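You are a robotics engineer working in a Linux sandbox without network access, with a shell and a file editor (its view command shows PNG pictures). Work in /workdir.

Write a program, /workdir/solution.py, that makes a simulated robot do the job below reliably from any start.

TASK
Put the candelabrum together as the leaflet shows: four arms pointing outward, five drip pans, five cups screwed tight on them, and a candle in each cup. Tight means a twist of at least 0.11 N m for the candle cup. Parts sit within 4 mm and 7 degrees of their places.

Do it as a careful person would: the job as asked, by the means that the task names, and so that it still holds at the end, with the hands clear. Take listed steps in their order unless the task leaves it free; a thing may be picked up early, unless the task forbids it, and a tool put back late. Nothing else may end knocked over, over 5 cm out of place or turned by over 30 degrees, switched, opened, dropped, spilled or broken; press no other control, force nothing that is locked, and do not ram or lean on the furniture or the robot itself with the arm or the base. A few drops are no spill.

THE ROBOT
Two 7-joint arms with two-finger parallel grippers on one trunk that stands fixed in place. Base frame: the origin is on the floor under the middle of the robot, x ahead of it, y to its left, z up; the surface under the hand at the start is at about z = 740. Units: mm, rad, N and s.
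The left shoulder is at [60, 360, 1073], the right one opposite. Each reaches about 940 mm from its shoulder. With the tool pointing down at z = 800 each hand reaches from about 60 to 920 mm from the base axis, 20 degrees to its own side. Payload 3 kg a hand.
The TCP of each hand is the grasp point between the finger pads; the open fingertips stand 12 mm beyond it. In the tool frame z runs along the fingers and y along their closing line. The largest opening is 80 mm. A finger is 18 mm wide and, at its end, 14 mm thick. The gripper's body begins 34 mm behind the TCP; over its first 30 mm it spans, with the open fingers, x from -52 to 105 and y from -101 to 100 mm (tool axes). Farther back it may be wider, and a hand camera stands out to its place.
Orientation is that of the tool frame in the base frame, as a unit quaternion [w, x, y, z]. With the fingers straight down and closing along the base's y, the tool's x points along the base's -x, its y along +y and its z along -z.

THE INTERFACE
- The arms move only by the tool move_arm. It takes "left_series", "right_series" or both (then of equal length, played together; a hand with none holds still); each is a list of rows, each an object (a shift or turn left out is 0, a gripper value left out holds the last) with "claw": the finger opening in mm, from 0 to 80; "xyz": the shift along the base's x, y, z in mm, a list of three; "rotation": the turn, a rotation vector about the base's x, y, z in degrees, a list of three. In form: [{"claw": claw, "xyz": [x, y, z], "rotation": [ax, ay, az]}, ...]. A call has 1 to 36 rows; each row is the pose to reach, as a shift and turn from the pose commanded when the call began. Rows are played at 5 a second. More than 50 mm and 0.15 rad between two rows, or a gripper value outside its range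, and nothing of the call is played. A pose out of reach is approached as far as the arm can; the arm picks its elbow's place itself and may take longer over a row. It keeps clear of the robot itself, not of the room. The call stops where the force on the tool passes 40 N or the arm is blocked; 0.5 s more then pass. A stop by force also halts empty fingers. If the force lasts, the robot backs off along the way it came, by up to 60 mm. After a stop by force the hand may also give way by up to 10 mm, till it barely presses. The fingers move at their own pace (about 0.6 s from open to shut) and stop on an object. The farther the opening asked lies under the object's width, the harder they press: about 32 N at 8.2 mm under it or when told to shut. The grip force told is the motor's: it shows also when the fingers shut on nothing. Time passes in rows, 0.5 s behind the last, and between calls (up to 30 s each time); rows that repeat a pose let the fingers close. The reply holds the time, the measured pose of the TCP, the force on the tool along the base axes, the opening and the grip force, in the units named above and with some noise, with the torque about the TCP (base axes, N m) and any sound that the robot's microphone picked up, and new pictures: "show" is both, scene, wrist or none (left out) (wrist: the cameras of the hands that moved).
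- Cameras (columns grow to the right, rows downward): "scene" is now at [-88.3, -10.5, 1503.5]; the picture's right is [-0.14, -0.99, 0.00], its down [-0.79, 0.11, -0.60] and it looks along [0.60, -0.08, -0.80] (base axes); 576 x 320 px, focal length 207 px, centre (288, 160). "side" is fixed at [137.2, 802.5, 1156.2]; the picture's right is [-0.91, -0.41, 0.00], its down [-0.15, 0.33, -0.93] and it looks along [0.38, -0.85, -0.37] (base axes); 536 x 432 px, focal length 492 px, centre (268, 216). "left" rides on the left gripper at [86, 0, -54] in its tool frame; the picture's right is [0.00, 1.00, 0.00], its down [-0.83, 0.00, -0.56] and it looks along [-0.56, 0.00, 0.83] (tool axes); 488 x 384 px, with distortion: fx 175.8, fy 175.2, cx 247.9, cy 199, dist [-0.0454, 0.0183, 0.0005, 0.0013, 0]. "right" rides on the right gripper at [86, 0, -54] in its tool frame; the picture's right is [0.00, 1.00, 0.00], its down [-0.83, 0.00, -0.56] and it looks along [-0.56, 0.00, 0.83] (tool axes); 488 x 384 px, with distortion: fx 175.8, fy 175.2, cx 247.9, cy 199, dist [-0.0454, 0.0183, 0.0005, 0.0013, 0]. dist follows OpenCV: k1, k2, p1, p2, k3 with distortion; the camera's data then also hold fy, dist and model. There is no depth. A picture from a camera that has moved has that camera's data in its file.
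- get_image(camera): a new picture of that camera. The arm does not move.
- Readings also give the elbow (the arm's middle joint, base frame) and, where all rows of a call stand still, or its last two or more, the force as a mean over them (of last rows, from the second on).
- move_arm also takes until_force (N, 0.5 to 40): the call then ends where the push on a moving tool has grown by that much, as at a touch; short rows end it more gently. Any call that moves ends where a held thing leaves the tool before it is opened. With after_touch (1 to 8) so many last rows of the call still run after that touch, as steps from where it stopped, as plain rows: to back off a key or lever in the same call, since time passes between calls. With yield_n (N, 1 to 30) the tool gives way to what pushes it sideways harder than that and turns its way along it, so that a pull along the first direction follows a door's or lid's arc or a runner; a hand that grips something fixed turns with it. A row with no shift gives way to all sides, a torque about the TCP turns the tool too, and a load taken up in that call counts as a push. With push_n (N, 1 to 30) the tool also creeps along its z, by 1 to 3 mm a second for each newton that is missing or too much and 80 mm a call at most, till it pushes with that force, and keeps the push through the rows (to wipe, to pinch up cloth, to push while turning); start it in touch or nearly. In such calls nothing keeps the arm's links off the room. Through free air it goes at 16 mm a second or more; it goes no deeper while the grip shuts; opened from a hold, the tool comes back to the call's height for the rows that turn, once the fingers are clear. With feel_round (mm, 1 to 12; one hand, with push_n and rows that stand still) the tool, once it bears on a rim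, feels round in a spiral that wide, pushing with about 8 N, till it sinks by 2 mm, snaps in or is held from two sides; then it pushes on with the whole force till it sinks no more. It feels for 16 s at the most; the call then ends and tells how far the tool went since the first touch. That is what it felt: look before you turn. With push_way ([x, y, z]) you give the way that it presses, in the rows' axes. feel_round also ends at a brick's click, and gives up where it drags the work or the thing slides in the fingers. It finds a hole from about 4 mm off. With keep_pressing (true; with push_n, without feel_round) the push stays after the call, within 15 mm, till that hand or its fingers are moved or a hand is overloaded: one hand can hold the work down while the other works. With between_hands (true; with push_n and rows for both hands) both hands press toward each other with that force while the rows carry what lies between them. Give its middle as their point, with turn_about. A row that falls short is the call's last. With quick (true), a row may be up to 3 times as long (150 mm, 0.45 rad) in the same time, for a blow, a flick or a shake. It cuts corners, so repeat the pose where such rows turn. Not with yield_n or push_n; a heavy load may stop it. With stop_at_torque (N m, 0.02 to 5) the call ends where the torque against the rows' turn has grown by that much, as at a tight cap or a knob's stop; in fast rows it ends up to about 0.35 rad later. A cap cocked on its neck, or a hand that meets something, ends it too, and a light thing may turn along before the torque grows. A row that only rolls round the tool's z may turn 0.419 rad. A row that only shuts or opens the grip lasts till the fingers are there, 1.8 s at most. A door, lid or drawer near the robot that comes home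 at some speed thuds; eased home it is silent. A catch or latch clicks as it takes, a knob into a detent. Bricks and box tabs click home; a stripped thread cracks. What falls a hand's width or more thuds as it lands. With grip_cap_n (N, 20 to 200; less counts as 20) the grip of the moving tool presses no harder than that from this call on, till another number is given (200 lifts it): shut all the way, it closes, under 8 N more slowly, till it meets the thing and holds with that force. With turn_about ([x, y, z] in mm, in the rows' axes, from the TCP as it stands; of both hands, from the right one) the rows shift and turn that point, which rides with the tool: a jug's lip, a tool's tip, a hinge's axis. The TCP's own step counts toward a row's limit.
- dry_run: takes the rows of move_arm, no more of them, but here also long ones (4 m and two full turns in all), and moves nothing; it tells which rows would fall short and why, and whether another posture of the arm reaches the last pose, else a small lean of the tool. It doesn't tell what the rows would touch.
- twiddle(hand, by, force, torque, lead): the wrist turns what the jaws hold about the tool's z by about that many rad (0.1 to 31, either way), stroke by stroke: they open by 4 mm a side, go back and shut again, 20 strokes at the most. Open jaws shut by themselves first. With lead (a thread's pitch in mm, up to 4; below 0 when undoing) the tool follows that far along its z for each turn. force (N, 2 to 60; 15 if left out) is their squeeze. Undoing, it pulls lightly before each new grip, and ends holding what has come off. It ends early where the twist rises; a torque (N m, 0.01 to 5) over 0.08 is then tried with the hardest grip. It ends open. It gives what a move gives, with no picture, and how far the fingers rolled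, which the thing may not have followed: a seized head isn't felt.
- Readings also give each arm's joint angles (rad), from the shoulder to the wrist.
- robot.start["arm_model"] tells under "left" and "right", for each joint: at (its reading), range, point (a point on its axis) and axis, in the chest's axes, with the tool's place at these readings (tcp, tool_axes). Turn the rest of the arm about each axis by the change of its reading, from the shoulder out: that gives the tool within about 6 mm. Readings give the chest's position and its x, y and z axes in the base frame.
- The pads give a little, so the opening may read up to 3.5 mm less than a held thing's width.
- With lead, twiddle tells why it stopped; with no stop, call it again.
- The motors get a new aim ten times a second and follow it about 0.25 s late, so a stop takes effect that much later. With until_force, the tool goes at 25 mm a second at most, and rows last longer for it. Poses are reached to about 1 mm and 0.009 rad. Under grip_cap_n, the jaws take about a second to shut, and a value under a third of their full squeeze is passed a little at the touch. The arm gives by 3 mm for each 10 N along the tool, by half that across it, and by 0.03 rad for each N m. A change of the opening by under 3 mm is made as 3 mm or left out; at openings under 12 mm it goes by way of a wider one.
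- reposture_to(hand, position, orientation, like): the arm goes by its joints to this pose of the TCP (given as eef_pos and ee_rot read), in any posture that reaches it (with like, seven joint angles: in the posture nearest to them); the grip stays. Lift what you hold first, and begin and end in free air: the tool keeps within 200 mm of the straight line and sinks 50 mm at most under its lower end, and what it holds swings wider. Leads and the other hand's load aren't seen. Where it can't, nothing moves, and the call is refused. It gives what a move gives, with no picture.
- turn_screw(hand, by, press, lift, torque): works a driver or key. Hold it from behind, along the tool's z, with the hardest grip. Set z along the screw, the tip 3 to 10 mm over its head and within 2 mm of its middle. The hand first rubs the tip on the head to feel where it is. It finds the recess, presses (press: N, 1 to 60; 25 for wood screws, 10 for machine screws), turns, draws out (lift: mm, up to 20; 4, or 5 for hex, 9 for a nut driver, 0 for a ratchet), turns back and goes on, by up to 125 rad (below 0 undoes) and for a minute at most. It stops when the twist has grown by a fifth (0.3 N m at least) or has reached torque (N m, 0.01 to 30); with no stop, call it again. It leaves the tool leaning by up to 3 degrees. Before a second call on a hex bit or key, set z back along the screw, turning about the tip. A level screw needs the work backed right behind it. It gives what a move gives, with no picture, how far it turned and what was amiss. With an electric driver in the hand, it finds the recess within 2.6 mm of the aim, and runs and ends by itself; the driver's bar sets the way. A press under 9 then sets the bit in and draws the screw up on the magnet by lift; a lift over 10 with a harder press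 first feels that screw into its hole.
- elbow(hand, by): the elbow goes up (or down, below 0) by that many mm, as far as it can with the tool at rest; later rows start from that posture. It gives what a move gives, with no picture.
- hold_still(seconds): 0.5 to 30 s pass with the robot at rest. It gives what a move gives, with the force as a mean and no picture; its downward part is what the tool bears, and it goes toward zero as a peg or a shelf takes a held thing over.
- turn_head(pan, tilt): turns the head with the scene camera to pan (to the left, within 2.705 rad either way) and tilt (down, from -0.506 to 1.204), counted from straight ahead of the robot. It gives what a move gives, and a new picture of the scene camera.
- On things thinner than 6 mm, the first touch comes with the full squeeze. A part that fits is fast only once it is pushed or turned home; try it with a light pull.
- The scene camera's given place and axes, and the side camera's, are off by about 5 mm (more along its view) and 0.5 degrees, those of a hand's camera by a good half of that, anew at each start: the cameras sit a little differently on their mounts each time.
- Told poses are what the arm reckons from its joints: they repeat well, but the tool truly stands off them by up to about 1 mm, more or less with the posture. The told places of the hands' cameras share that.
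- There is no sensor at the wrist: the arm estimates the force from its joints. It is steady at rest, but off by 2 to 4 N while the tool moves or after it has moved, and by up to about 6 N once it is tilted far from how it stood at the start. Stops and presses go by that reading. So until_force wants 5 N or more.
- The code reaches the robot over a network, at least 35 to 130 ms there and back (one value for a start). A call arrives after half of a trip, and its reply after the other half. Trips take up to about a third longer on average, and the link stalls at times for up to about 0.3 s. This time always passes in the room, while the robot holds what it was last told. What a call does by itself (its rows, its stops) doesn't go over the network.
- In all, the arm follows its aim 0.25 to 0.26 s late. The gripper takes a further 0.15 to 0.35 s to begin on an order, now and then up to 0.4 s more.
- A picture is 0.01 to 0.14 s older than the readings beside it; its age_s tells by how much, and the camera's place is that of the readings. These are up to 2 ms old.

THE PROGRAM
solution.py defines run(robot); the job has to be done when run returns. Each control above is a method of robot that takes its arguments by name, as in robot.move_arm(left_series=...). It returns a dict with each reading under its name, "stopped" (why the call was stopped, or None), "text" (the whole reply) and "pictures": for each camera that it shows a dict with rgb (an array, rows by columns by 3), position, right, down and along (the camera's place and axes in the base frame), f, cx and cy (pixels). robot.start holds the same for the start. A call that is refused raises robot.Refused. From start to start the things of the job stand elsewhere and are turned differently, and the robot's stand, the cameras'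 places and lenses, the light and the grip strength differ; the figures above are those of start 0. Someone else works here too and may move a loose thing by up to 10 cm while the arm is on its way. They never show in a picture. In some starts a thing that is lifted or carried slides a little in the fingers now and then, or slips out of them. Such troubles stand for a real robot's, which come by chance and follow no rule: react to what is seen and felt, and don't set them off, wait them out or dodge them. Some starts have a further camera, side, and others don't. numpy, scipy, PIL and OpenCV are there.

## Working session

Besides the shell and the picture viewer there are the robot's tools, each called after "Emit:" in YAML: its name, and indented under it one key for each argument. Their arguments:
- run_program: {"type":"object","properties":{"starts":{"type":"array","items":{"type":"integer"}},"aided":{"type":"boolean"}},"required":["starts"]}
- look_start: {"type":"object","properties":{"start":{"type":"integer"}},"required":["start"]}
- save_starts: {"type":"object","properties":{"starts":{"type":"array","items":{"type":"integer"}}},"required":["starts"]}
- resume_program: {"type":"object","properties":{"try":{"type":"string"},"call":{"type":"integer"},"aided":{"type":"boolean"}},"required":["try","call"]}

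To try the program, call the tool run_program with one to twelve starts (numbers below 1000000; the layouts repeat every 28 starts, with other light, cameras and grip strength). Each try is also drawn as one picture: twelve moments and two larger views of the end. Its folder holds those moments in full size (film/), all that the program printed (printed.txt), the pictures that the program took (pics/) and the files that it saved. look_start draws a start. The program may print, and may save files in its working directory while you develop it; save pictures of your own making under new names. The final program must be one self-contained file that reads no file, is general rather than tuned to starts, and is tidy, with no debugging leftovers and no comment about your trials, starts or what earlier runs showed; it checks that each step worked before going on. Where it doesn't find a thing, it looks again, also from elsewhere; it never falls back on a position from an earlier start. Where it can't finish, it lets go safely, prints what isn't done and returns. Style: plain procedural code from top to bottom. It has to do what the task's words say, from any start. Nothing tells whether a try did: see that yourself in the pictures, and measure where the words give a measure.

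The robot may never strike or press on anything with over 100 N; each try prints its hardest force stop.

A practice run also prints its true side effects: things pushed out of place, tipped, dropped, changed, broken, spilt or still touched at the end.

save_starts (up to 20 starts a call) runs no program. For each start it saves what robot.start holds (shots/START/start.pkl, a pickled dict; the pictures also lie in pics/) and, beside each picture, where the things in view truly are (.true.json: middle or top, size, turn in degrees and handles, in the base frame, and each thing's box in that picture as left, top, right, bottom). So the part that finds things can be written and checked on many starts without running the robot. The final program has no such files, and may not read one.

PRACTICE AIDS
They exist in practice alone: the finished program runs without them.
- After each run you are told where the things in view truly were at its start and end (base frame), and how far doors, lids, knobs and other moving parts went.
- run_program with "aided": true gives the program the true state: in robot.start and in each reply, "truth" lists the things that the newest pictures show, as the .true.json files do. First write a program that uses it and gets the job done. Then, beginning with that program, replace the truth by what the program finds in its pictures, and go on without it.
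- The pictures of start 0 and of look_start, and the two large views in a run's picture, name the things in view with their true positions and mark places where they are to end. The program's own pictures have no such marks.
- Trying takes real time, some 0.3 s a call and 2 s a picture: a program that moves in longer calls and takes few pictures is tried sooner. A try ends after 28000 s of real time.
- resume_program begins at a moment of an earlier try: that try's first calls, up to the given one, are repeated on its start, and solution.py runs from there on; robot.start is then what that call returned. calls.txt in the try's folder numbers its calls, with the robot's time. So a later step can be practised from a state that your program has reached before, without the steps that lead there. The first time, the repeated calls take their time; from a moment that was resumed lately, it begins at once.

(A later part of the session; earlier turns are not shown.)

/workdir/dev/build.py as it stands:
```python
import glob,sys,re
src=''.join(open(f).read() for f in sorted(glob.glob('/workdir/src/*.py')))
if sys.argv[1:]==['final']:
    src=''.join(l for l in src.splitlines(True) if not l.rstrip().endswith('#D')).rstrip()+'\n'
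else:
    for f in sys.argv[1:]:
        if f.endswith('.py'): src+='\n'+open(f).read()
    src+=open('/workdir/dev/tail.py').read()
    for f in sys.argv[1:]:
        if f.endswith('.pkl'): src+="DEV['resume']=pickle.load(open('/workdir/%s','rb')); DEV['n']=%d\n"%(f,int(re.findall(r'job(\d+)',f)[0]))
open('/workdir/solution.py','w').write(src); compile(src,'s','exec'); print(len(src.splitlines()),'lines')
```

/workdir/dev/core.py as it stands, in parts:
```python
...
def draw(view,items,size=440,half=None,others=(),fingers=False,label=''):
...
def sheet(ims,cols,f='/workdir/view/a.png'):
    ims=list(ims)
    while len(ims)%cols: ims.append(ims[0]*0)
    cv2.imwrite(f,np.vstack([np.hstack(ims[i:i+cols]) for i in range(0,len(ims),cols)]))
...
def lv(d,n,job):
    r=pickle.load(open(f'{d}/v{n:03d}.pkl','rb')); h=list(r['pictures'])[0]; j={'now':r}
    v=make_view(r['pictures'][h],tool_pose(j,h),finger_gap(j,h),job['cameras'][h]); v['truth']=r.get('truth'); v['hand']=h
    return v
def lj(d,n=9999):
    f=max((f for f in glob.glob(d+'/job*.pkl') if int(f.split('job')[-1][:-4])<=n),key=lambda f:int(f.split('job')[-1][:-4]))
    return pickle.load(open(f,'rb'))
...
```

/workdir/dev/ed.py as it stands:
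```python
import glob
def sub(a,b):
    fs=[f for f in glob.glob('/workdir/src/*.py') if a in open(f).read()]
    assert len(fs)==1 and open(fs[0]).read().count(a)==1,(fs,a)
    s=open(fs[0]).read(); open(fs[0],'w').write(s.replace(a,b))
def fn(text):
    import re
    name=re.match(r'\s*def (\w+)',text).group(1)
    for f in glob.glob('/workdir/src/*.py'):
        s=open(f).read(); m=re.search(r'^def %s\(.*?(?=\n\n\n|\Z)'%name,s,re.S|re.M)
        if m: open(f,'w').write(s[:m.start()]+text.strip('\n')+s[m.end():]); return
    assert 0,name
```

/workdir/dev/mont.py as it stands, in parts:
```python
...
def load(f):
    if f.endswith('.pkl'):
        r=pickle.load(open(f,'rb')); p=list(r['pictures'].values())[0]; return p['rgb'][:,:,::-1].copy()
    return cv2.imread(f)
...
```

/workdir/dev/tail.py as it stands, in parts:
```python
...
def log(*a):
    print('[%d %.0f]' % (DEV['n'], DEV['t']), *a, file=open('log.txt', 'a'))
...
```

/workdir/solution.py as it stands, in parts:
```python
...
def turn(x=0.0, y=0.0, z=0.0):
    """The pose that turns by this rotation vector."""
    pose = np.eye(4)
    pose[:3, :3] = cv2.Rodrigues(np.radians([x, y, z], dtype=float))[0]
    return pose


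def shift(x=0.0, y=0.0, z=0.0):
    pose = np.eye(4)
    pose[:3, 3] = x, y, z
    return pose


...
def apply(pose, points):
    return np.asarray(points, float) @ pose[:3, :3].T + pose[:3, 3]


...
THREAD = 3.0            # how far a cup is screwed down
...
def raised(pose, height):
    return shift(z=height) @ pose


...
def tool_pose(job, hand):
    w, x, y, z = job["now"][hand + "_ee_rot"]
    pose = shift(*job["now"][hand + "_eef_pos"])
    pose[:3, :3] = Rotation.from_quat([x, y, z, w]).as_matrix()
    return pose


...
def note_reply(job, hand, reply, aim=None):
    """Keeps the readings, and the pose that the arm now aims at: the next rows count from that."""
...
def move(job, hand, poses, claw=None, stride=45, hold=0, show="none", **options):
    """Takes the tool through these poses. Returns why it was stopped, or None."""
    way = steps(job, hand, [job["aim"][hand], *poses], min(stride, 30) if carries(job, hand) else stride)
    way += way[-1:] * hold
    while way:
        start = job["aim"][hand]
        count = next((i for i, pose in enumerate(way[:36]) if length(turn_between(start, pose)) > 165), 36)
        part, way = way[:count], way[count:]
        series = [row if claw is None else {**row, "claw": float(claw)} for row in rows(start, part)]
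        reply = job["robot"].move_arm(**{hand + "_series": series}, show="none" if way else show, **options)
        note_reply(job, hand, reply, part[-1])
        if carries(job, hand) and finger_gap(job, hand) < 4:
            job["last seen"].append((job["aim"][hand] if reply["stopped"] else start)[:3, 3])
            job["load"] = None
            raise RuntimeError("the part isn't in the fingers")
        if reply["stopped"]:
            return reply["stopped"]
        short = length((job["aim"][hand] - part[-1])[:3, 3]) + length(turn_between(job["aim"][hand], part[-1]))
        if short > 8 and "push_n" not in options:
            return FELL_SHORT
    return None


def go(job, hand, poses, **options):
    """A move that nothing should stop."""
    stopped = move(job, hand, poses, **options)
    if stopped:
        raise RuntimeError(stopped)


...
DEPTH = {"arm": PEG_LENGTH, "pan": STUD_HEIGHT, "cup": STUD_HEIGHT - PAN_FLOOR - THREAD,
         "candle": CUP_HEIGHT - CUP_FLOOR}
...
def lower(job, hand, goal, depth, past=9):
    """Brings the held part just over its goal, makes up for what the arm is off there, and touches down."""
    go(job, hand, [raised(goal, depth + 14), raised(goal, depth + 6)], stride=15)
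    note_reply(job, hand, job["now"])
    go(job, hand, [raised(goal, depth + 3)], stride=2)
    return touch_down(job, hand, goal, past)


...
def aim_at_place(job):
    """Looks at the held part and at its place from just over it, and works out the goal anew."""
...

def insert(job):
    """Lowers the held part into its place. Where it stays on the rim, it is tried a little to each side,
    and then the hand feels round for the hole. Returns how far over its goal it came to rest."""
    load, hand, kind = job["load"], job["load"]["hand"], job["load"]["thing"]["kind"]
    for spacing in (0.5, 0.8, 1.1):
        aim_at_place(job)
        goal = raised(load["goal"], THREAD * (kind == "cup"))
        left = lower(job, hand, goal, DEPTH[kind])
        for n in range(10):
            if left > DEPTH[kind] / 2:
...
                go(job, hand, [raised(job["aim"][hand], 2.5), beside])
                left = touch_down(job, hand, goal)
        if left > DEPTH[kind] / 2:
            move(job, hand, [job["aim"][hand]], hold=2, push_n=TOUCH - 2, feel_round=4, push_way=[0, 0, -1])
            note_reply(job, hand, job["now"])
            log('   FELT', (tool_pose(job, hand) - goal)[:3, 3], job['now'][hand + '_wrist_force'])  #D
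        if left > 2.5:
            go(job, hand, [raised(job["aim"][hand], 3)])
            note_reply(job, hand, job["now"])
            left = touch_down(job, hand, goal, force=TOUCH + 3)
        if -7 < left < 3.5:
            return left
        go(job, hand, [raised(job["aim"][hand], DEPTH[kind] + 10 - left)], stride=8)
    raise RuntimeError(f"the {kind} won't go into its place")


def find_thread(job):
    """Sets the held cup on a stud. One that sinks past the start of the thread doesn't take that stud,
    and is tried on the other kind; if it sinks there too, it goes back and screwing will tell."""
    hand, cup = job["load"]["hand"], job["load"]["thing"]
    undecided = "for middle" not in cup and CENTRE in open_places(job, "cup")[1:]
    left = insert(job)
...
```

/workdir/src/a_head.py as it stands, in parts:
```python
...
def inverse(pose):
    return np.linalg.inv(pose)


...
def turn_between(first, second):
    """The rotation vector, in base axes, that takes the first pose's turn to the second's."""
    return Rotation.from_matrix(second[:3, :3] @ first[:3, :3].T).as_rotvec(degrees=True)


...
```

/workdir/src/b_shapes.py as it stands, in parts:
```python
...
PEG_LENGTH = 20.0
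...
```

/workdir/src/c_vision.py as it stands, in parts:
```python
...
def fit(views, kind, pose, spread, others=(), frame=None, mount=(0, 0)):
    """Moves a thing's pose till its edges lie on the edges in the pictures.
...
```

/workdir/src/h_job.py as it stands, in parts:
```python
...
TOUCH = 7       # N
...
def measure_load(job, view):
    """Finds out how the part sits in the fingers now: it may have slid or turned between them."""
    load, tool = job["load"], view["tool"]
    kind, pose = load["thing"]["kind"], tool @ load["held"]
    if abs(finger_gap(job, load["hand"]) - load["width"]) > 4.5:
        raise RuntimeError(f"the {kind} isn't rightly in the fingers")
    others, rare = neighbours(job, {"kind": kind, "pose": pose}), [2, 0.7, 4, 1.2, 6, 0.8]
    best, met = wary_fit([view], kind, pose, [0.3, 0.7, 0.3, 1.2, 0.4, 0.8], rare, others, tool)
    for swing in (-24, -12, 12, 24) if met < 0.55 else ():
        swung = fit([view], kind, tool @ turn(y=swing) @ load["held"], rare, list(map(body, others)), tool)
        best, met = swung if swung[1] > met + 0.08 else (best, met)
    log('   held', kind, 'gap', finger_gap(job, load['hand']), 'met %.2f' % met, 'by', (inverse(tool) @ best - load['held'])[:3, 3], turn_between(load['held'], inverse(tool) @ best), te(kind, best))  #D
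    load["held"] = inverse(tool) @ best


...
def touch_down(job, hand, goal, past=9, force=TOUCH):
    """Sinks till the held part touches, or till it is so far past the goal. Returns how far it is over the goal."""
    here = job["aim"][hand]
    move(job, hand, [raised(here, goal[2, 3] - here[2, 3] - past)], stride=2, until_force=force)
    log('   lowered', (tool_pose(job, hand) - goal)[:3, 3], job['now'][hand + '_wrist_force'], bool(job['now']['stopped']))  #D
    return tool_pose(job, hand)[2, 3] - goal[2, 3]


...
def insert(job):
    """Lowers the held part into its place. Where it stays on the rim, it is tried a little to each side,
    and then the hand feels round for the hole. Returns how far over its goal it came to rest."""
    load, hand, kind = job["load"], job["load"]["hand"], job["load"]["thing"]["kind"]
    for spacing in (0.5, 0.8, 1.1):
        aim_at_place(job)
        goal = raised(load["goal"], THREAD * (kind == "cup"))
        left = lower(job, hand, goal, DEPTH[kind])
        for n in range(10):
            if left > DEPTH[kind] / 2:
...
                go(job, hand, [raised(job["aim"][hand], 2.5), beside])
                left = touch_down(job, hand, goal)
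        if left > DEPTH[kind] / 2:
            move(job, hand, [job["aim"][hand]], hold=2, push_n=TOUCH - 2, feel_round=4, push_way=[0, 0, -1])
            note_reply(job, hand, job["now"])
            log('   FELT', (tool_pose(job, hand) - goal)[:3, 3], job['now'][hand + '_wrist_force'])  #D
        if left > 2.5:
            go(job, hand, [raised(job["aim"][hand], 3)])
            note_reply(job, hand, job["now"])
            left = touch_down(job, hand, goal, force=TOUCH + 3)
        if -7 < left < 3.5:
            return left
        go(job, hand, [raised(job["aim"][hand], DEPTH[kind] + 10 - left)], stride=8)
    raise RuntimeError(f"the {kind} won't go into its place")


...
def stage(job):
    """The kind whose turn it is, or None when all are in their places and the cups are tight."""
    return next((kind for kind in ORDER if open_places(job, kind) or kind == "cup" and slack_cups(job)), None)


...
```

```bash
cd /workdir; for s in 112 118 121 122; do echo "== $s"; f=runs/023_start$s/log.txt; grep -v -E "STOP|off aim|repostured|refresh (cup|pan|candle)" $f | awk '/PLAN/{b=""; k=0} /lowered/{k++; if(k>1) next} /goal/{k=0} {b=b substr($0,1,150) "\n"} /TROUBLE the arm/{printf "%s", b}' | grep -v "mounted foot"; done
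```

```text
== 112
[97 271] PLAN arm(480.0 -299.7 740.3 yaw 90.6 sl 0.1) m0.40 c0.81 right (479.9 -296.8 777.7 yaw 91 tilt -12 lean 0) -> 1 (477.8 -82.8 839.4 yaw 135 ti
[99 277]    refresh arm(479.6 -295.4 740.2 yaw 90.4 sl 1.9) m0.55 c0.86 by [-0.42  4.25 -0.15]  
[99 277]    refresh arm(364.3 -213.4 741.7 yaw -86.1 sl 2.1) m0.62 c0.87 by [ 0.64 -0.29  3.3 ]  
[104 284]    held arm gap 13.4 met 0.58 by [-0.48 -0.24 -0.09] [ 0.61 -0.75  0.34] 
[105 289]    held arm gap 13.4 met 0.66 by [-0.08 -0.31  0.06] [ 0.16 -0.4  -0.1 ] 
[105 289]    goal (477.6 -82.5 839.1 yaw 135 tilt -11 lean 0) target (479.9 -84.8 802.0 yaw 135.1 sl 0.0)
[108 294]    lowered [-0.05  0.32  7.65] [0.6, -0.5, -2.8] True
[112 300]    held arm gap 13.4 met 0.65 by [ 0.11 -0.07  0.09] [-0.24  0.    0.11] 
[112 300]    goal (477.7 -82.6 839.1 yaw 135 tilt -11 lean 0) target (480.2 -84.9 802.0 yaw 135.0 sl 0.0)
[115 306]    lowered [-0.07  0.54  6.28] [-1.2, -0.3, -0.1] True
[119 312]    held arm gap 13.4 met 0.64 by [-0.17  0.25 -0.1 ] [-0.03 -0.3  -0.15] 
[119 312]    goal (477.5 -82.4 839.0 yaw 135 tilt -12 lean 0) target (479.9 -84.8 802.0 yaw 135.0 sl 0.0)
[122 316]    lowered [-0.17  0.53  8.46] [-0.1, -1.7, -3.5] True
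[125 320] TROUBLE the arm won't go into its place
== 118
[82 233] PLAN arm(482.2 84.2 740.6 yaw -167.6 sl 2.0) m0.64 c0.81 left (477.5 83.1 777.7 yaw -168 tilt -24 lean 0) -> 2 (577.7 -67.9 839.2 yaw -135 ti
[84 240]    refresh arm(481.3 83.8 740.3 yaw -167.8 sl 2.0) m0.53 c0.89 by [-0.88 -0.39 -0.3 ]  
[89 248]    held arm gap 13.5 met 0.82 by [ 0.7   0.09 -0.71] [-0.22 -1.3  -0.38] 
[90 252]    held arm gap 13.5 met 0.69 by [0.11 0.29 0.23] [-0.3  -0.02 -0.14] 
[90 252]    goal (577.0 -68.4 843.5 yaw -135 tilt -23 lean -1) target (580.3 -65.2 802.0 yaw -135.0 sl 0.0)
[93 257]    lowered [0.18 0.01 5.65] [0.2, -1.5, -1.1] True
[97 263]    held arm gap 13.5 met 0.75 by [-0.33 -0.15 -0.19] [ 0.09 -0.14  0.11] 
[97 263]    goal (576.7 -68.2 843.4 yaw -135 tilt -23 lean -0) target (579.7 -65.1 802.0 yaw -135.0 sl 0.0)
[100 268]    lowered [ 0.07 -0.23  8.2 ] [-0.3, 0.0, 0.1] True
[104 274]    held arm gap 13.5 met 0.76 by [-0.17 -0.12 -0.07] [ 0.12 -0.06  0.  ] 
[104 274]    goal (576.8 -68.2 843.4 yaw -135 tilt -23 lean -0) target (579.7 -65.1 802.0 yaw -134.9 sl 0.0)
[107 279]    lowered [ 0.32 -0.23  7.8 ] [2.1, -2.0, -1.1] True
[110 282] TROUBLE the arm won't go into its place
[165 418] PLAN arm(394.2 -70.8 740.0 yaw -29.5 sl 0.2) m0.46 c0.88 left (396.7 -72.3 777.4 yaw -29 tilt -12 lean 0) -> 3 (611.7 -67.0 839.4 yaw -45 ti
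[167 426]    refresh arm(392.6 -70.4 740.0 yaw -30.0 sl 1.8) m0.64 c0.91 by [-1.63  0.4  -0.  ]  
[172 433]    held arm gap 13.5 met 0.66 by [-0.25  0.25  0.08] [-0.61 -0.75 -0.16] 
[173 437]    held arm gap 13.5 met 0.80 by [-0.2   0.08  0.15] [ 0.09 -0.51 -0.41] 
[173 437]    goal (611.6 -67.1 839.6 yaw -45 tilt -11 lean -0) target (609.3 -65.0 802.0 yaw -44.7 sl 0.0)
[176 441]    lowered [ 0.2   0.61 19.31] [0.3, -2.2, 0.5] True
[182 451]    held arm gap 13.5 met 0.80 by [-0.33  0.29 -0.16] [ 0.01 -0.27  0.1 ] 
[182 451]    goal (611.5 -67.0 839.5 yaw -45 tilt -12 lean -0) target (609.6 -64.8 802.0 yaw -44.8 sl 0.0)
[185 455]    lowered [ 0.16  0.32 19.31] [-0.2, -1.4, -0.2] True
[192 466]    mounted arm 3 (610.0 -64.8 805.7 yaw -44.9 sl 1.1) met 0.67 shown 0.83 col 0.97 by [0.38 0.   3.71] 
[192 466] TROUBLE the arm doesn't sit in its place
== 121
[99 269] PLAN arm(602.4 73.8 750.3 yaw 89.9 sl 3.3) m0.52 c0.89 right (602.5 78.5 787.5 yaw 90 tilt -12 lean 0) -> 3 (711.2 -116.8 839.5 yaw -45 tilt 
[101 277]    refresh arm(603.3 73.9 749.4 yaw 89.9 sl 3.3) m0.63 c0.85 by [ 0.91  0.12 -0.87]  
[106 284]    held arm gap 13.5 met 0.77 by [-0.39 -0.24 -0.29] [ 0.03  0.02 -0.09] 
[108 295]    held arm gap 13.5 met 0.76 by [-1.93  0.14  0.78] [ 0.01 -1.87  0.12] 
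[108 295]    goal (711.1 -115.6 839.9 yaw -45 tilt -11 lean -0) target (709.8 -114.3 802.0 yaw -45.0 sl 0.0)
[111 300]    lowered [ 0.23 -0.62  4.86] [1.1, -0.4, -3.2] True
[116 306]    mounted arm 3 (710.3 -114.3 805.3 yaw -45.4 sl 1.1) met 0.74 shown 0.83 col 0.98 by [0.57 0.02 3.25] 
[116 306] TROUBLE the arm doesn't sit in its place
== 122
[98 256] PLAN arm(496.4 -326.5 738.8 yaw 39.3 sl 2.3) m0.52 c0.92 right (498.5 -323.4 776.1 yaw 39 tilt -12 lean 0) -> 3 (611.9 -116.7 839.4 yaw -45 t
[100 262]    refresh arm(495.1 -326.3 740.4 yaw 39.2 sl 1.8) m0.64 c0.88 by [-1.32  0.22  1.6 ]  
[105 269]    held arm gap 13.7 met 0.64 by [ 0.03 -0.19 -0.48] [-0.15  0.74  0.1 ] 
[106 276]    held arm gap 13.7 met 0.81 by [-2.74  0.12  1.48] [ 0.2 -2.5  0.1] 
[106 276]    goal (611.0 -115.8 841.0 yaw -45 tilt -12 lean -0) target (610.0 -114.9 802.0 yaw -45.2 sl 0.0)
[109 280]    lowered [ 0.32 -0.22 18.52] [1.5, -1.1, -0.3] True
[125 300]    held arm gap 13.7 met 0.80 by [ 0.09 -0.05 -0.06] [ 0.12  0.08 -0.01] 
[125 300]    goal (611.0 -115.7 840.9 yaw -45 tilt -12 lean -0) target (610.1 -114.7 802.0 yaw -44.9 sl 0.0)
[128 304]    lowered [ 0.56  0.26 18.29] [1.0, -1.3, 0.8] True
[138 318]    held arm gap 13.7 met 0.78 by [-0.06  0.18 -0.21] [-0.07  0.05  0.  ] 
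[138 318]    goal (610.3 -116.1 840.7 yaw -45 tilt -12 lean -0) target (609.6 -115.1 802.0 yaw -44.9 sl 0.0)
[141 322]    lowered [ 0.08  1.17 18.48] [0.5, -1.4, -0.3] True
[158 343] TROUBLE the arm won't go into its place
```

```bash
cd /workdir && sed -n 13,60p dev/core.py | cut -c1-220; cat > dev/t10.py <<'E'
import sys; sys.path.insert(0,'/workdir/dev')
from core import *
def fits(d):
    f=open(d+'/fits.pkl','rb'); L=[]
    while True:
        try: L.append(pickle.load(f))
        except EOFError: return L
if __name__=='__main__':
  for d in sorted(glob.glob('/workdir/runs/02[023]_*')):
    L=[r for r in fits(d) if r[1] in('<genexpr>','wary_fit')]
    for a,b in zip(L[::2],L[1::2]):
        if a[4][0]==0.3 and b[7][1]>a[7][1]+0.05:
            T=a[6]; h0=inverse(T)@a[3]; h=inverse(T)@b[7][0]
            print(d[-7:],a[0],a[2],'%.2f %.2f'%(a[7][1],b[7][1]),(h-h0)[:3,3].round(1),turn_between(h0,h).round(1))
E
python3 dev/t10.py
```

```text
def draw(view,items,size=440,half=None,others=(),fingers=False,label=''):
    shp=lambda k:SHAPES[k] if isinstance(k,str) else k
    px=project(view,apply(items[0][1],shp(items[0][0])['cloud']))[0]
    px=np.clip(px,0,view['size'])
    c=(px.min(0)+px.max(0))/2; half=half or max((px.max(0)-px.min(0)).max()/2*1.15,15)
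    s=size/(2*half); A=np.array([[s,0,size/2-s*c[0]],[0,s,size/2-s*c[1]]])
    im=np.clip(cv2.warpAffine(view['rgb'],A,(size,size),flags=cv2.INTER_CUBIC)*1.25,0,255).astype(np.uint8)[...,::-1].copy()
    for (k,T),col in zip(items,[(0,0,255),(255,0,0),(0,255,0),(255,0,255)]*9):
        P,_,w=visible_edges(view,shp(k),T,others)
        for u in project(view,P)[0]*s+A[:,2]: cv2.circle(im,tuple(int(round(x*4)) for x in u),3,col,-1,cv2.LINE_AA,2)
    if fingers:
        m=cv2.warpAffine(silhouette(view,[view['fingers']]),A,(size,size),flags=cv2.INTER_NEAREST)
        cv2.drawContours(im,cv2.findContours(m,cv2.RETR_LIST,cv2.CHAIN_APPROX_NONE)[0],-1,(0,255,0),1)
    cv2.putText(im,label,(3,14),0,0.45,(255,255,255),1,cv2.LINE_AA)
    return im
def sheet(ims,cols,f='/workdir/view/a.png'):
    ims=list(ims)
    while len(ims)%cols: ims.append(ims[0]*0)
    cv2.imwrite(f,np.vstack([np.hstack(ims[i:i+cols]) for i in range(0,len(ims),cols)]))
def truth0(s):
    T={}
    for f in glob.glob(f'/workdir/shots/{s%28}/pics/*.true.json'):
        for t in json.load(open(f))['things']: T[(t['name'],tuple(t['centre']))]=t
    return list(T.values())
CEN={'arm':(46,0,23),'pan':(0,0,6),'cup':(0,0,16),'candle':(0,0,45)}
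def terr(th,truth):
    c=apply(th['pose'],CEN[th['kind']]); L=[t for t in truth if t['name'].endswith(th['kind'])]
    t=min(L,key=lambda t:length(c-t['centre'])); e=c-t['centre']
    if length(e)>25: return None
    return np.r_[e,wrap(heading(th['pose'][:,0])-t['yaw']) if th['kind']=='arm' else 0]
_t=open('/workdir/dev/tail.py').read()
exec(_t[:_t.index('def log')])
QUIET=False
def log(*a):
    if not QUIET: print(*a)
def checkpoint(job): pass
def lv(d,n,job):
    r=pickle.load(open(f'{d}/v{n:03d}.pkl','rb')); h=list(r['pictures'])[0]; j={'now':r}
    v=make_view(r['pictures'][h],tool_pose(j,h),finger_gap(j,h),job['cameras'][h]); v['truth']=r.get('truth'); v['hand']=h
    return v
def lj(d,n=9999):
    f=max((f for f in glob.glob(d+'/job*.pkl') if int(f.split('job')[-1][:-4])<=n),key=lambda f:int(f.split('job')[-1][:-4]))
    return pickle.load(open(f,'rb'))
te=lambda *a:''
_start1 136 arm 0.68 0.75 [2.4 0.2 0.7] [-0.2  5.2  0. ]
start10 90 arm 0.41 0.50 [-5.1  0.1  1.8] [-0.3 -5.   0.3]
start10 92 arm 0.41 0.50 [-5.7  0.7  2. ] [-0.3 -6.1  0.3]
start10 235 arm 0.69 0.74 [ 1.1  0.  -1.8] [-0.4 -1.5  0. ]
start10 236 arm 0.57 0.75 [ 1.2 -0.2  3.3] [0.1 6.1 0.5]
start10 597 pan 0.49 0.61 [-3.1 -1.   3.4] [ 3.   0.6 -0.5]
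start10 856 candle 0.53 0.64 [1.3 0.2 4.4] [0. 1. 0.]
start10 884 candle 0.59 0.87 [-3.7 -3.6 11.3] [ 2.4 -3.5 -0. ]
start20 241 pan 0.29 0.57 [-1.2 -0.5  4.7] [ 0.2 -2.6 -0.1]
start20 543 pan 0.52 0.68 [-6.6 -0.5  4. ] [-0.2  4.4  0.1]
start20 847 candle 0.65 0.87 [-3.6  0.3  7. ] [ 0.1 -4.3 -0. ]
start23 545 candle 0.78 0.84 [-1.3  0.5 -0.1] [-0.3  0.  -0.1]
start26 218 pan 0.52 0.63 [-1.6  0.1  4.1] [-0.4 -3.8 -0. ]
_start7 590 cup 0.63 0.70 [0.2 0.1 0.4] [-0.3  3.2  0.1]
tart102 90 arm 0.65 0.71 [ 0.5  0.2 -0.4] [-0.5  1.4 -0.7]
tart102 144 arm 0.66 0.72 [ 0.2 -0.3 -1.2] [ 0.3 -1.8 -0.3]
tart104 134 arm 0.49 0.66 [-1.4  0.6  1.1] [-1.1 -3.6  0. ]
tart104 475 candle 0.48 0.60 [ 2.2 -1.1  5.5] [ 0.7  2.5 -0.1]
tart104 476 candle 0.49 0.77 [-2.2  0.5 13.5] [-0.7 -2.9 -0. ]
tart105 54 arm 0.54 0.73 [-1.9  0.1  0.3] [-0.2 -3.4  0. ]
tart106 142 arm 0.79 0.85 [-3.   0.2  1.2] [-0.4 -1.7 -0.1]
tart108 77 arm 0.42 0.71 [-4.  -0.2  0.5] [ 0.  -7.4  0.3]
tart109 143 arm 0.59 0.69 [ 1.8  0.2 -1.9] [ 0.3  3.7 -0.1]
tart114 234 arm 0.71 0.79 [ 1.5  0.  -1. ] [ 0.  -1.3  0.2]
tart114 235 arm 0.65 0.72 [-1.3 -0.1  0.8] [-0.4  1.6  0. ]
tart114 256 pan 0.32 0.47 [-1.2 -0.1  3.9] [ 0.3 -2.8 -0.1]
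tart118 89 arm 0.72 0.82 [ 0.7  0.1 -0.7] [-0.2 -1.3 -0.4]
tart118 152 arm 0.74 0.82 [ 1.7  0.1 -1.9] [-0.1  0.3  0.3]
tart121 108 arm 0.70 0.76 [-1.9  0.1  0.8] [ 0.  -1.9  0.1]
tart122 106 arm 0.74 0.81 [-2.7  0.1  1.5] [ 0.2 -2.5  0.1]
tart123 54 arm 0.37 0.65 [-4.6  0.1  1. ] [-0.4 -8.2  0. ]
```

```bash
cd /workdir && cat > dev/t11.py <<'E'
import sys; sys.path.insert(0,'/workdir/dev')
from core import *
from t10 import fits
ims=[]
for d,n in (('022_start106',142),('023_start122',106),('023_start121',108)):
    d='/workdir/runs/'+d; job=lj(d,n); v=lv(d,n,job)
    a,b=[r for r in fits(d) if r[0]==n and r[2]=='arm'][:2]
    ims.append(draw(v,[('arm',a[7][0]),('arm',b[7][0])],size=420,label=d[-3:]))
sheet(ims,3)
E
python3 dev/t11.py
```

```text
(no output)
```

View /workdir/view/a.png

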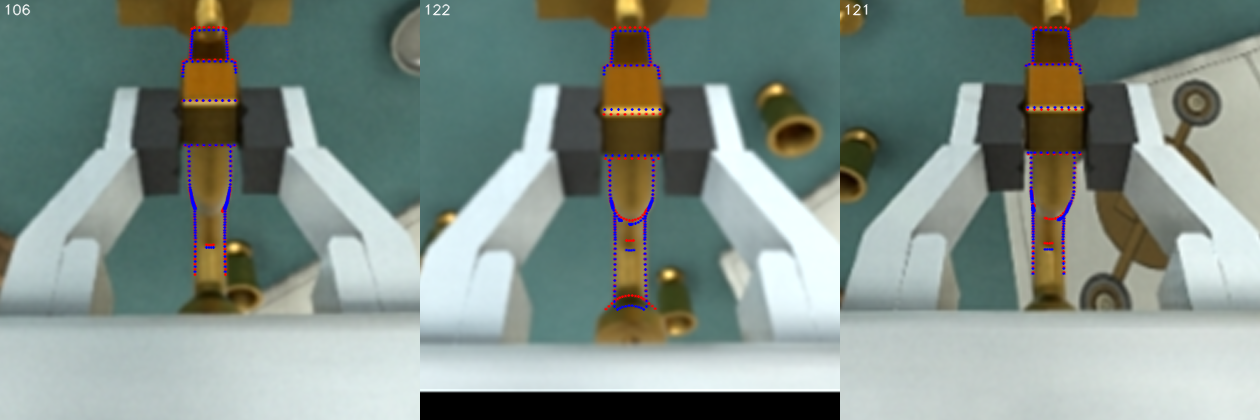

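```bash
cd /workdir && cp -r src dev/src_023 && cd dev && python3 - <<'E'
from ed import *
fn('''
def wary_fit(views, kind, pose, usual, rare, others, frame, margin=0.05):
    """Fits with the usual doubt and with the large one of a rare case, which has to do clearly better to count."""
    near, far = (fit(views, kind, pose, spread, list(map(body, others)), frame) for spread in (usual, rare))
    return far if far[1] > near[1] + margin else near
''')
sub('rare, others, tool)\n','rare, others, tool, margin=0.08)\n')
sub('''        if -7 < left < 3.5:
''','''        if kind == "arm" and 1.5 < left < 0.7 * PEG_LENGTH:
            # A peg that binds in its socket is pushed home.
            log('   FIRM')  #D
            left = touch_down(job, hand, goal, force=2.5 * TOUCH)
        if -7 < left < 3.5:
''')
E
cat > x_arms.py <<'E'
_next_step = next_step
def next_step(job):
    return stage(job) == "arm" and _next_step(job)
E
cd ..; ls runs/023_start112 | grep -E "^job09"; ls runs/023_start118 | grep -E "^job0[78]"; j=$(ls runs/023_start112 | grep -E "^job09[0-7]" | tail -1); echo $j; python3 dev/build.py dev/x_arms.py
```

```text
job095.pkl
job080.pkl
job095.pkl
1788 lines
```

Emit:
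run_program:
  starts: [106,112,118,121,122]
  aided: true

```text
start 106: the program ran to its end; ended at 346 s after 140 calls; force stops 0; side effects: none; picture: runs/024_start106/film.png
truly, at the start (base frame, mm): candelabrum arm middle [349.0, 75.0, 761.0], turned 102.0 degrees; candelabrum arm middle [436.0, 312.0, 761.0], turned 10.0 degrees; candelabrum arm middle [427.0, -119.0, 761.0], turned -97.0 degrees; candelabrum arm middle [479.0, -324.0, 761.0], turned -135.0 degrees; drip pan middle [693.0, 22.0, 746.0], turned -87.0 degrees; short candle middle [442.0, -472.0, 790.0], turned -87.0 degrees; drip pan middle [725.0, 179.0, 746.0], turned -63.0 degrees; short candle middle [495.0, -469.0, 790.0], turned -87.0 degrees; drip pan middle [698.0, -116.0, 746.0], turned 30.0 degrees; short candle middle [548.0, -467.0, 790.0], turned -87.0 degrees; drip pan middle [670.0, 287.0, 746.0], turned 27.0 degrees; short candle middle [600.0, -464.0, 790.0], turned -87.0 degrees; drip pan middle [640.0, 171.0, 746.0], turned -102.0 degrees; short candle middle [653.0, -462.0, 790.0], turned -87.0 degrees; candle cup middle [372.0, -319.0, 756.0], turned -127.0 degrees; candle cup middle [569.0, -651.0, 756.0], turned -52.0 degrees
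truly, at the end (base frame, mm): candelabrum arm middle [592.0, -198.0, 824.0], turned -45.0 degrees; candelabrum arm middle [497.0, -103.0, 824.0], turned 135.0 degrees; candelabrum arm middle [592.0, -103.0, 824.0], turned 45.0 degrees; candelabrum arm middle [497.0, -198.0, 824.0], turned -135.0 degrees; drip pan middle [693.0, 22.0, 746.0], turned -87.0 degrees; short candle middle [442.0, -472.0, 790.0], turned -87.0 degrees; drip pan middle [725.0, 179.0, 746.0], turned -63.0 degrees; short candle middle [495.0, -469.0, 790.0], turned -87.0 degrees; drip pan middle [698.0, -116.0, 746.0], turned 30.0 degrees; short candle middle [548.0, -467.0, 790.0], turned -87.0 degrees; drip pan middle [670.0, 287.0, 746.0], turned 27.0 degrees; short candle middle [600.0, -464.0, 790.0], turned -87.0 degrees; drip pan middle [640.0, 171.0, 746.0], turned -102.0 degrees; short candle middle [653.0, -462.0, 790.0], turned -87.0 degrees; candle cup middle [372.0, -319.0, 756.0], turned -127.0 degrees; candle cup middle [569.0, -651.0, 756.0], turned -52.0 degrees
The candelabrum is put together.

start 112: the program ran to its end; ended at 381 s after 167 calls; force stops 0; side effects: none; picture: runs/024_start112/film.png
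truly, at the start (base frame, mm): candelabrum arm middle [551.0, 19.0, 761.0], turned 164.0 degrees; candelabrum arm middle [646.0, -182.0, 761.0], turned -19.0 degrees; candelabrum arm middle [349.0, 202.0, 766.0], turned -86.0 degrees; candelabrum arm middle [366.0, -260.0, 761.0], turned -87.0 degrees; drip pan middle [670.0, 209.0, 746.0], turned 144.0 degrees; short candle middle [330.0, -471.0, 790.0], turned -89.0 degrees; drip pan middle [394.0, 363.0, 746.0], turned -18.0 degrees; short candle middle [383.0, -469.0, 790.0], turned -89.0 degrees; drip pan middle [381.0, -150.0, 746.0], turned 98.0 degrees; short candle middle [436.0, -468.0, 790.0], turned -89.0 degrees; drip pan middle [513.0, 296.0, 746.0], turned 72.0 degrees; short candle middle [489.0, -467.0, 790.0], turned -89.0 degrees; drip pan middle [641.0, 97.0, 746.0], turned 6.0 degrees; short candle middle [542.0, -466.0, 790.0], turned -89.0 degrees; candle cup middle [296.0, -116.0, 756.0], turned -146.0 degrees; candle cup middle [615.0, -356.0, 756.0], turned 118.0 degrees
truly, at the end (base frame, mm): candelabrum arm middle [446.0, -53.0, 824.0], turned 136.0 degrees; candelabrum arm middle [543.0, -147.0, 824.0], turned -44.0 degrees; candelabrum arm middle [448.0, -148.0, 824.0], turned -134.0 degrees; candelabrum arm middle [541.0, -52.0, 824.0], turned 46.0 degrees; drip pan middle [670.0, 209.0, 746.0], turned 144.0 degrees; short candle middle [330.0, -471.0, 790.0], turned -89.0 degrees; drip pan middle [394.0, 363.0, 746.0], turned -18.0 degrees; short candle middle [383.0, -469.0, 790.0], turned -89.0 degrees; drip pan middle [345.0, 39.0, 746.0], turned 130.0 degrees; short candle middle [436.0, -468.0, 790.0], turned -89.0 degrees; drip pan middle [513.0, 296.0, 746.0], turned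 72.0 degrees; short candle middle [489.0, -467.0, 790.0], turned -89.0 degrees; drip pan middle [641.0, 97.0, 746.0], turned 6.0 degrees; short candle middle [542.0, -466.0, 790.0], turned -89.0 degrees; candle cup middle [296.0, -116.0, 756.0], turned -146.0 degrees; candle cup middle [615.0, -356.0, 756.0], turned 118.0 degrees
The candelabrum is put together.

start 118: the program ran to its end; ended at 357 s after 137 calls; force stops 0; side effects: none; picture: runs/024_start118/film.png
truly, at the start (base frame, mm): candelabrum arm middle [733.0, 7.0, 761.0], turned 2.0 degrees; candelabrum arm middle [471.0, -144.0, 761.0], turned 116.0 degrees; candelabrum arm middle [510.0, 310.0, 761.0], turned 29.0 degrees; candelabrum arm middle [436.0, 74.0, 761.0], turned -168.0 degrees; drip pan middle [402.0, 292.0, 746.0], turned 141.0 degrees; short candle middle [448.0, -464.0, 790.0], turned -64.0 degrees; drip pan middle [407.0, 0.0, 746.0], turned 166.0 degrees; short candle middle [496.0, -441.0, 790.0], turned -64.0 degrees; drip pan middle [686.0, 385.0, 746.0], turned 26.0 degrees; short candle middle [544.0, -418.0, 790.0], turned -64.0 degrees; drip pan middle [825.0, 252.0, 746.0], turned -180.0 degrees; short candle middle [592.0, -395.0, 790.0], turned -64.0 degrees; drip pan middle [754.0, -174.0, 746.0], turned -19.0 degrees; short candle middle [640.0, -372.0, 790.0], turned -64.0 degrees; candle cup middle [682.0, -199.0, 756.0], turned -20.0 degrees; candle cup middle [472.0, -8.0, 756.0], turned 38.0 degrees
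truly, at the end (base frame, mm): candelabrum arm middle [548.0, -2.0, 824.0], turned 135.0 degrees; candelabrum arm middle [643.0, -98.0, 824.0], turned -45.0 degrees; candelabrum arm middle [643.0, -3.0, 824.0], turned 45.0 degrees; candelabrum arm middle [547.0, -97.0, 824.0], turned -135.0 degrees; drip pan middle [402.0, 292.0, 746.0], turned 141.0 degrees; short candle middle [448.0, -464.0, 790.0], turned -64.0 degrees; drip pan middle [407.0, 0.0, 746.0], turned 166.0 degrees; short candle middle [496.0, -441.0, 790.0], turned -64.0 degrees; drip pan middle [686.0, 385.0, 746.0], turned 26.0 degrees; short candle middle [544.0, -418.0, 790.0], turned -64.0 degrees; drip pan middle [825.0, 252.0, 746.0], turned -180.0 degrees; short candle middle [592.0, -395.0, 790.0], turned -64.0 degrees; drip pan middle [754.0, -174.0, 746.0], turned -19.0 degrees; short candle middle [640.0, -372.0, 790.0], turned -64.0 degrees; candle cup middle [682.0, -199.0, 756.0], turned -20.0 degrees; candle cup middle [449.0, -304.0, 756.0], turned 98.0 degrees
The candelabrum is put together.

start 121: the program ran to its end; ended at 381 s after 151 calls; force stops 0; side effects: none; picture: runs/024_start121/film.png
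truly, at the start (base frame, mm): candelabrum arm middle [630.0, -238.0, 761.0], turned 28.0 degrees; candelabrum arm middle [604.0, 121.0, 769.0], turned 90.0 degrees; candelabrum arm middle [681.0, 15.0, 761.0], turned -173.0 degrees; candelabrum arm middle [639.0, 329.0, 761.0], turned 171.0 degrees; drip pan middle [486.0, 106.0, 746.0], turned -91.0 degrees; short candle middle [641.0, -497.0, 790.0], turned -90.0 degrees; drip pan middle [492.0, 279.0, 746.0], turned 81.0 degrees; short candle middle [694.0, -498.0, 790.0], turned -90.0 degrees; drip pan middle [829.0, 320.0, 746.0], turned 3.0 degrees; short candle middle [747.0, -498.0, 790.0], turned -90.0 degrees; drip pan middle [685.0, 227.0, 746.0], turned 172.0 degrees; short candle middle [800.0, -499.0, 790.0], turned -90.0 degrees; drip pan middle [568.0, 2.0, 746.0], turned -16.0 degrees; short candle middle [853.0, -499.0, 790.0], turned -90.0 degrees; candle cup middle [615.0, -410.0, 756.0], turned 47.0 degrees; candle cup middle [736.0, -317.0, 756.0], turned 145.0 degrees
truly, at the end (base frame, mm): candelabrum arm middle [647.0, -148.0, 824.0], turned -135.0 degrees; candelabrum arm middle [743.0, -148.0, 824.0], turned -45.0 degrees; candelabrum arm middle [647.0, -53.0, 824.0], turned 135.0 degrees; candelabrum arm middle [742.0, -53.0, 824.0], turned 45.0 degrees; drip pan middle [486.0, 106.0, 746.0], turned -91.0 degrees; short candle middle [641.0, -497.0, 790.0], turned -90.0 degrees; drip pan middle [492.0, 279.0, 746.0], turned 81.0 degrees; short candle middle [694.0, -498.0, 790.0], turned -90.0 degrees; drip pan middle [829.0, 320.0, 746.0], turned 3.0 degrees; short candle middle [747.0, -498.0, 790.0], turned -90.0 degrees; drip pan middle [685.0, 227.0, 746.0], turned 172.0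 degrees; short candle middle [800.0, -499.0, 790.0], turned -90.0 degrees; drip pan middle [526.0, -65.0, 746.0], turned -16.0 degrees; short candle middle [853.0, -499.0, 790.0], turned -90.0 degrees; candle cup middle [615.0, -410.0, 756.0], turned 47.0 degrees; candle cup middle [736.0, -317.0, 756.0], turned 145.0 degrees
The candelabrum is put together.

start 122: the program ran to its end; ended at 338 s after 148 calls; force stops 0; side effects: none; picture: runs/024_start122/film.png
truly, at the start (base frame, mm): candelabrum arm middle [463.0, -41.0, 761.0], turned 166.0 degrees; candelabrum arm middle [449.0, 101.0, 766.0], turned -8.0 degrees; candelabrum arm middle [531.0, -297.0, 761.0], turned 39.0 degrees; candelabrum arm middle [708.0, 15.0, 761.0], turned 80.0 degrees; drip pan middle [426.0, 283.0, 746.0], turned -60.0 degrees; short candle middle [432.0, -508.0, 790.0], turned -76.0 degrees; drip pan middle [542.0, 375.0, 746.0], turned -9.0 degrees; short candle middle [483.0, -495.0, 790.0], turned -76.0 degrees; drip pan middle [725.0, 134.0, 746.0], turned -11.0 degrees; short candle middle [535.0, -482.0, 790.0], turned -76.0 degrees; drip pan middle [634.0, 276.0, 746.0], turned 151.0 degrees; short candle middle [586.0, -470.0, 790.0], turned -76.0 degrees; drip pan middle [536.0, 269.0, 746.0], turned 42.0 degrees; short candle middle [638.0, -457.0, 790.0], turned -76.0 degrees; candle cup middle [410.0, 22.0, 756.0], turned 128.0 degrees; candle cup middle [765.0, -471.0, 756.0], turned -136.0 degrees
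truly, at the end (base frame, mm): candelabrum arm middle [643.0, -53.0, 824.0], turned 45.0 degrees; candelabrum arm middle [548.0, -148.0, 824.0], turned -135.0 degrees; candelabrum arm middle [643.0, -148.0, 824.0], turned -45.0 degrees; candelabrum arm middle [547.0, -53.0, 824.0], turned 135.0 degrees; drip pan middle [426.0, 283.0, 746.0], turned -60.0 degrees; short candle middle [432.0, -508.0, 790.0], turned -76.0 degrees; drip pan middle [542.0, 375.0, 746.0], turned -9.0 degrees; short candle middle [483.0, -495.0, 790.0], turned -76.0 degrees; drip pan middle [725.0, 134.0, 746.0], turned -11.0 degrees; short candle middle [535.0, -482.0, 790.0], turned -76.0 degrees; drip pan middle [634.0, 276.0, 746.0], turned 151.0 degrees; short candle middle [586.0, -470.0, 790.0], turned -76.0 degrees; drip pan middle [536.0, 269.0, 746.0], turned 42.0 degrees; short candle middle [638.0, -457.0, 790.0], turned -76.0 degrees; candle cup middle [410.0, 22.0, 756.0], turned 128.0 degrees; candle cup middle [765.0, -471.0, 756.0], turned -136.0 degrees
The candelabrum is put together.
```

```bash
cd /workdir && for d in runs/024_*; do echo -n "$(basename $d): "; grep -E "lowered|FIRM|FELT|TROUBLE|PLAN" $d/log.txt | sed -E 's/.*lowered \[ *[-0-9.]+ +[-0-9.]+ +([-0-9.]+) *\].*/\1/; s/.*PLAN (...).*/| \1/; s/.*(FIRM|FELT|TROUBLE).*/\1/' | tr '\n' ' '; echo; done
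```

```text
024_start106: | arm -0.06 | arm 18.56 20.56 0.76 | cup 0.44 | arm 0.9 | arm 0.78 | arm -0.22 
024_start112: | pan -0.09 | arm 0.75 | arm 19.3 19.6 20.8 19.7 19.1 0.7 | arm 0.63 | arm 0.88 | arm 13.01 13.11 13.21 13.21 13.21 13.21 13.21 11.31 11.31 11.21 10.71 FELT 3.31 FIRM -0.39 
024_start118: | cup 0.68 | arm 0.49 | arm 0.98 | arm 0.56 | arm -0.19 | arm 0.95 
024_start121: | pan 0.68 | arm -2.8 | arm 0.77 | arm 0.4 | arm 1.15 | arm 0.32 | arm 1.42 
024_start122: | arm 18.77 18.47 0.67 | arm -3.39 | arm 0.74 | arm 18.31 18.21 18.51 18.31 18.21 18.41 18.21 18.51 18.31 18.01 18.41 FELT 11.31 FIRM 11.21 -0.21 | arm -0.2 
```

```bash
cd /workdir/dev && python3 - <<'E'
from ed import *
fn('''
def insert(job):
    """Lowers the held part into its place. Where it stays on the rim, it is tried a little to each side,
    and then the hand feels round for the hole. Returns how far over its goal it came to rest."""
    load, hand, kind = job["load"], job["load"]["hand"], job["load"]["thing"]["kind"]
    on_rim = DEPTH[kind] * (0.75 if kind == "arm" else 0.5)
    for spacing in (0.5, 0.8, 1.1):
        aim_at_place(job)
        goal = raised(load["goal"], THREAD * (kind == "cup"))
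        left = lower(job, hand, goal, DEPTH[kind])
        for n in range(10):
            if left > on_rim:
                beside = shift(*apply(turn(z=137.5 * n), (spacing * np.sqrt(n + 2), 0, left + 2))) @ goal
                go(job, hand, [raised(job["aim"][hand], 2.5), beside])
                left = touch_down(job, hand, goal)
        if left > on_rim:
            move(job, hand, [job["aim"][hand]], hold=2, push_n=TOUCH - 2, feel_round=4, push_way=[0, 0, -1])
            note_reply(job, hand, job["now"])
            log('   FELT', (tool_pose(job, hand) - goal)[:3, 3], job['now'][hand + '_wrist_force'])  #D
        if left > 2.5:
            go(job, hand, [raised(job["aim"][hand], 3)])
            note_reply(job, hand, job["now"])
            left = touch_down(job, hand, goal, force=TOUCH + 3)
        if kind == "arm" and 1.5 < left < on_rim:
            # A peg that binds in its socket is pushed home.
            log('   FIRM')  #D
            left = touch_down(job, hand, goal, force=2.5 * TOUCH)
        if -7 < left < 3.5:
            return left
        go(job, hand, [raised(job["aim"][hand], DEPTH[kind] + 10 - left)], stride=8)
    raise RuntimeError(f"the {kind} won't go into its place")
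''')
sub('''            job["load"] = None
            raise RuntimeError("the part isn't in the fingers")''','''            kind, job["load"] = job["load"]["thing"]["kind"], None
            raise RuntimeError(f"the {kind} isn't in the fingers")''')
E
cd .. && python3 dev/build.py final && python3 dev/lint.py && grep -n -i -E "trial|start [0-9]|earlier run|debug|#D" solution.py; grep -n "#" solution.py | grep -v -- "-----" | cut -c1-130; cp solution.py dev/final_025.py
```

```text
1708 lines
unused local lifting_goals width
unused local lifting_goals job
146 functions 85085 chars 1709 lines
315:    trial = np.random.default_rng(0).normal(size=(count, len(start))) * np.linspace(0, 1.5, count)[:, None]
319:        at = np.arange(len(peaks)), np.searchsorted(offsets[:-1] + 0.125, trial @ slope.T)
322:        best = np.argmax(trust.sum(1) - 0.5 * ((start + trial) ** 2).sum(1))
325:        trial = np.linalg.solve(stiffness, pull[..., None])[..., 0]
326:    return trial[best], trust[best].sum() / weight.sum()
75:BLOCK_TOP = 82.0        # the face of the foot that has the sockets
78:DROOP = 1.1             # of an arm in its socket
79:ARM_SEAT = (88.0, 0.0, 34.0)    # the collar that bears a pan, on an arm and on the foot
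85:THREAD = 3.0            # how far a cup is screwed down
176:# The ways in which each kind can rest: on the table, an arm also in the jig and a candle in its rack.
708:# The gripper's body, the box on its one side and the camera on its other, by two corners each.
715:SPARE = 12      # how much wider than a part the fingers open
716:HOVER = 50      # the height over a grip from which the hand looks before and after it
717:WAY_OUT = 80    # how far the hand comes and goes in a straight line
718:REACH = 716     # from the shoulder to the wrist
719:PARKED = [-0.39, -0.55, 0.0, 2.64, 0.0, 1.06, -0.39]    # joint angles, with the elbow up
1072:CENTRE = 4      # places 0 to 3 are those on the arms
1308:# How far a part goes down into its place before it rests there, or before its thread begins.
1311:TOUCH = 7       # N
1312:TIGHT = 0.2     # N m
1492:            # A peg that binds in its socket is pushed home.
1509:            # Lifted slowly, so that a pan that clings to the cup slides off while the stud still guides it.
1525:        # An arm has play in its socket; the candle serves to set it straight.
```

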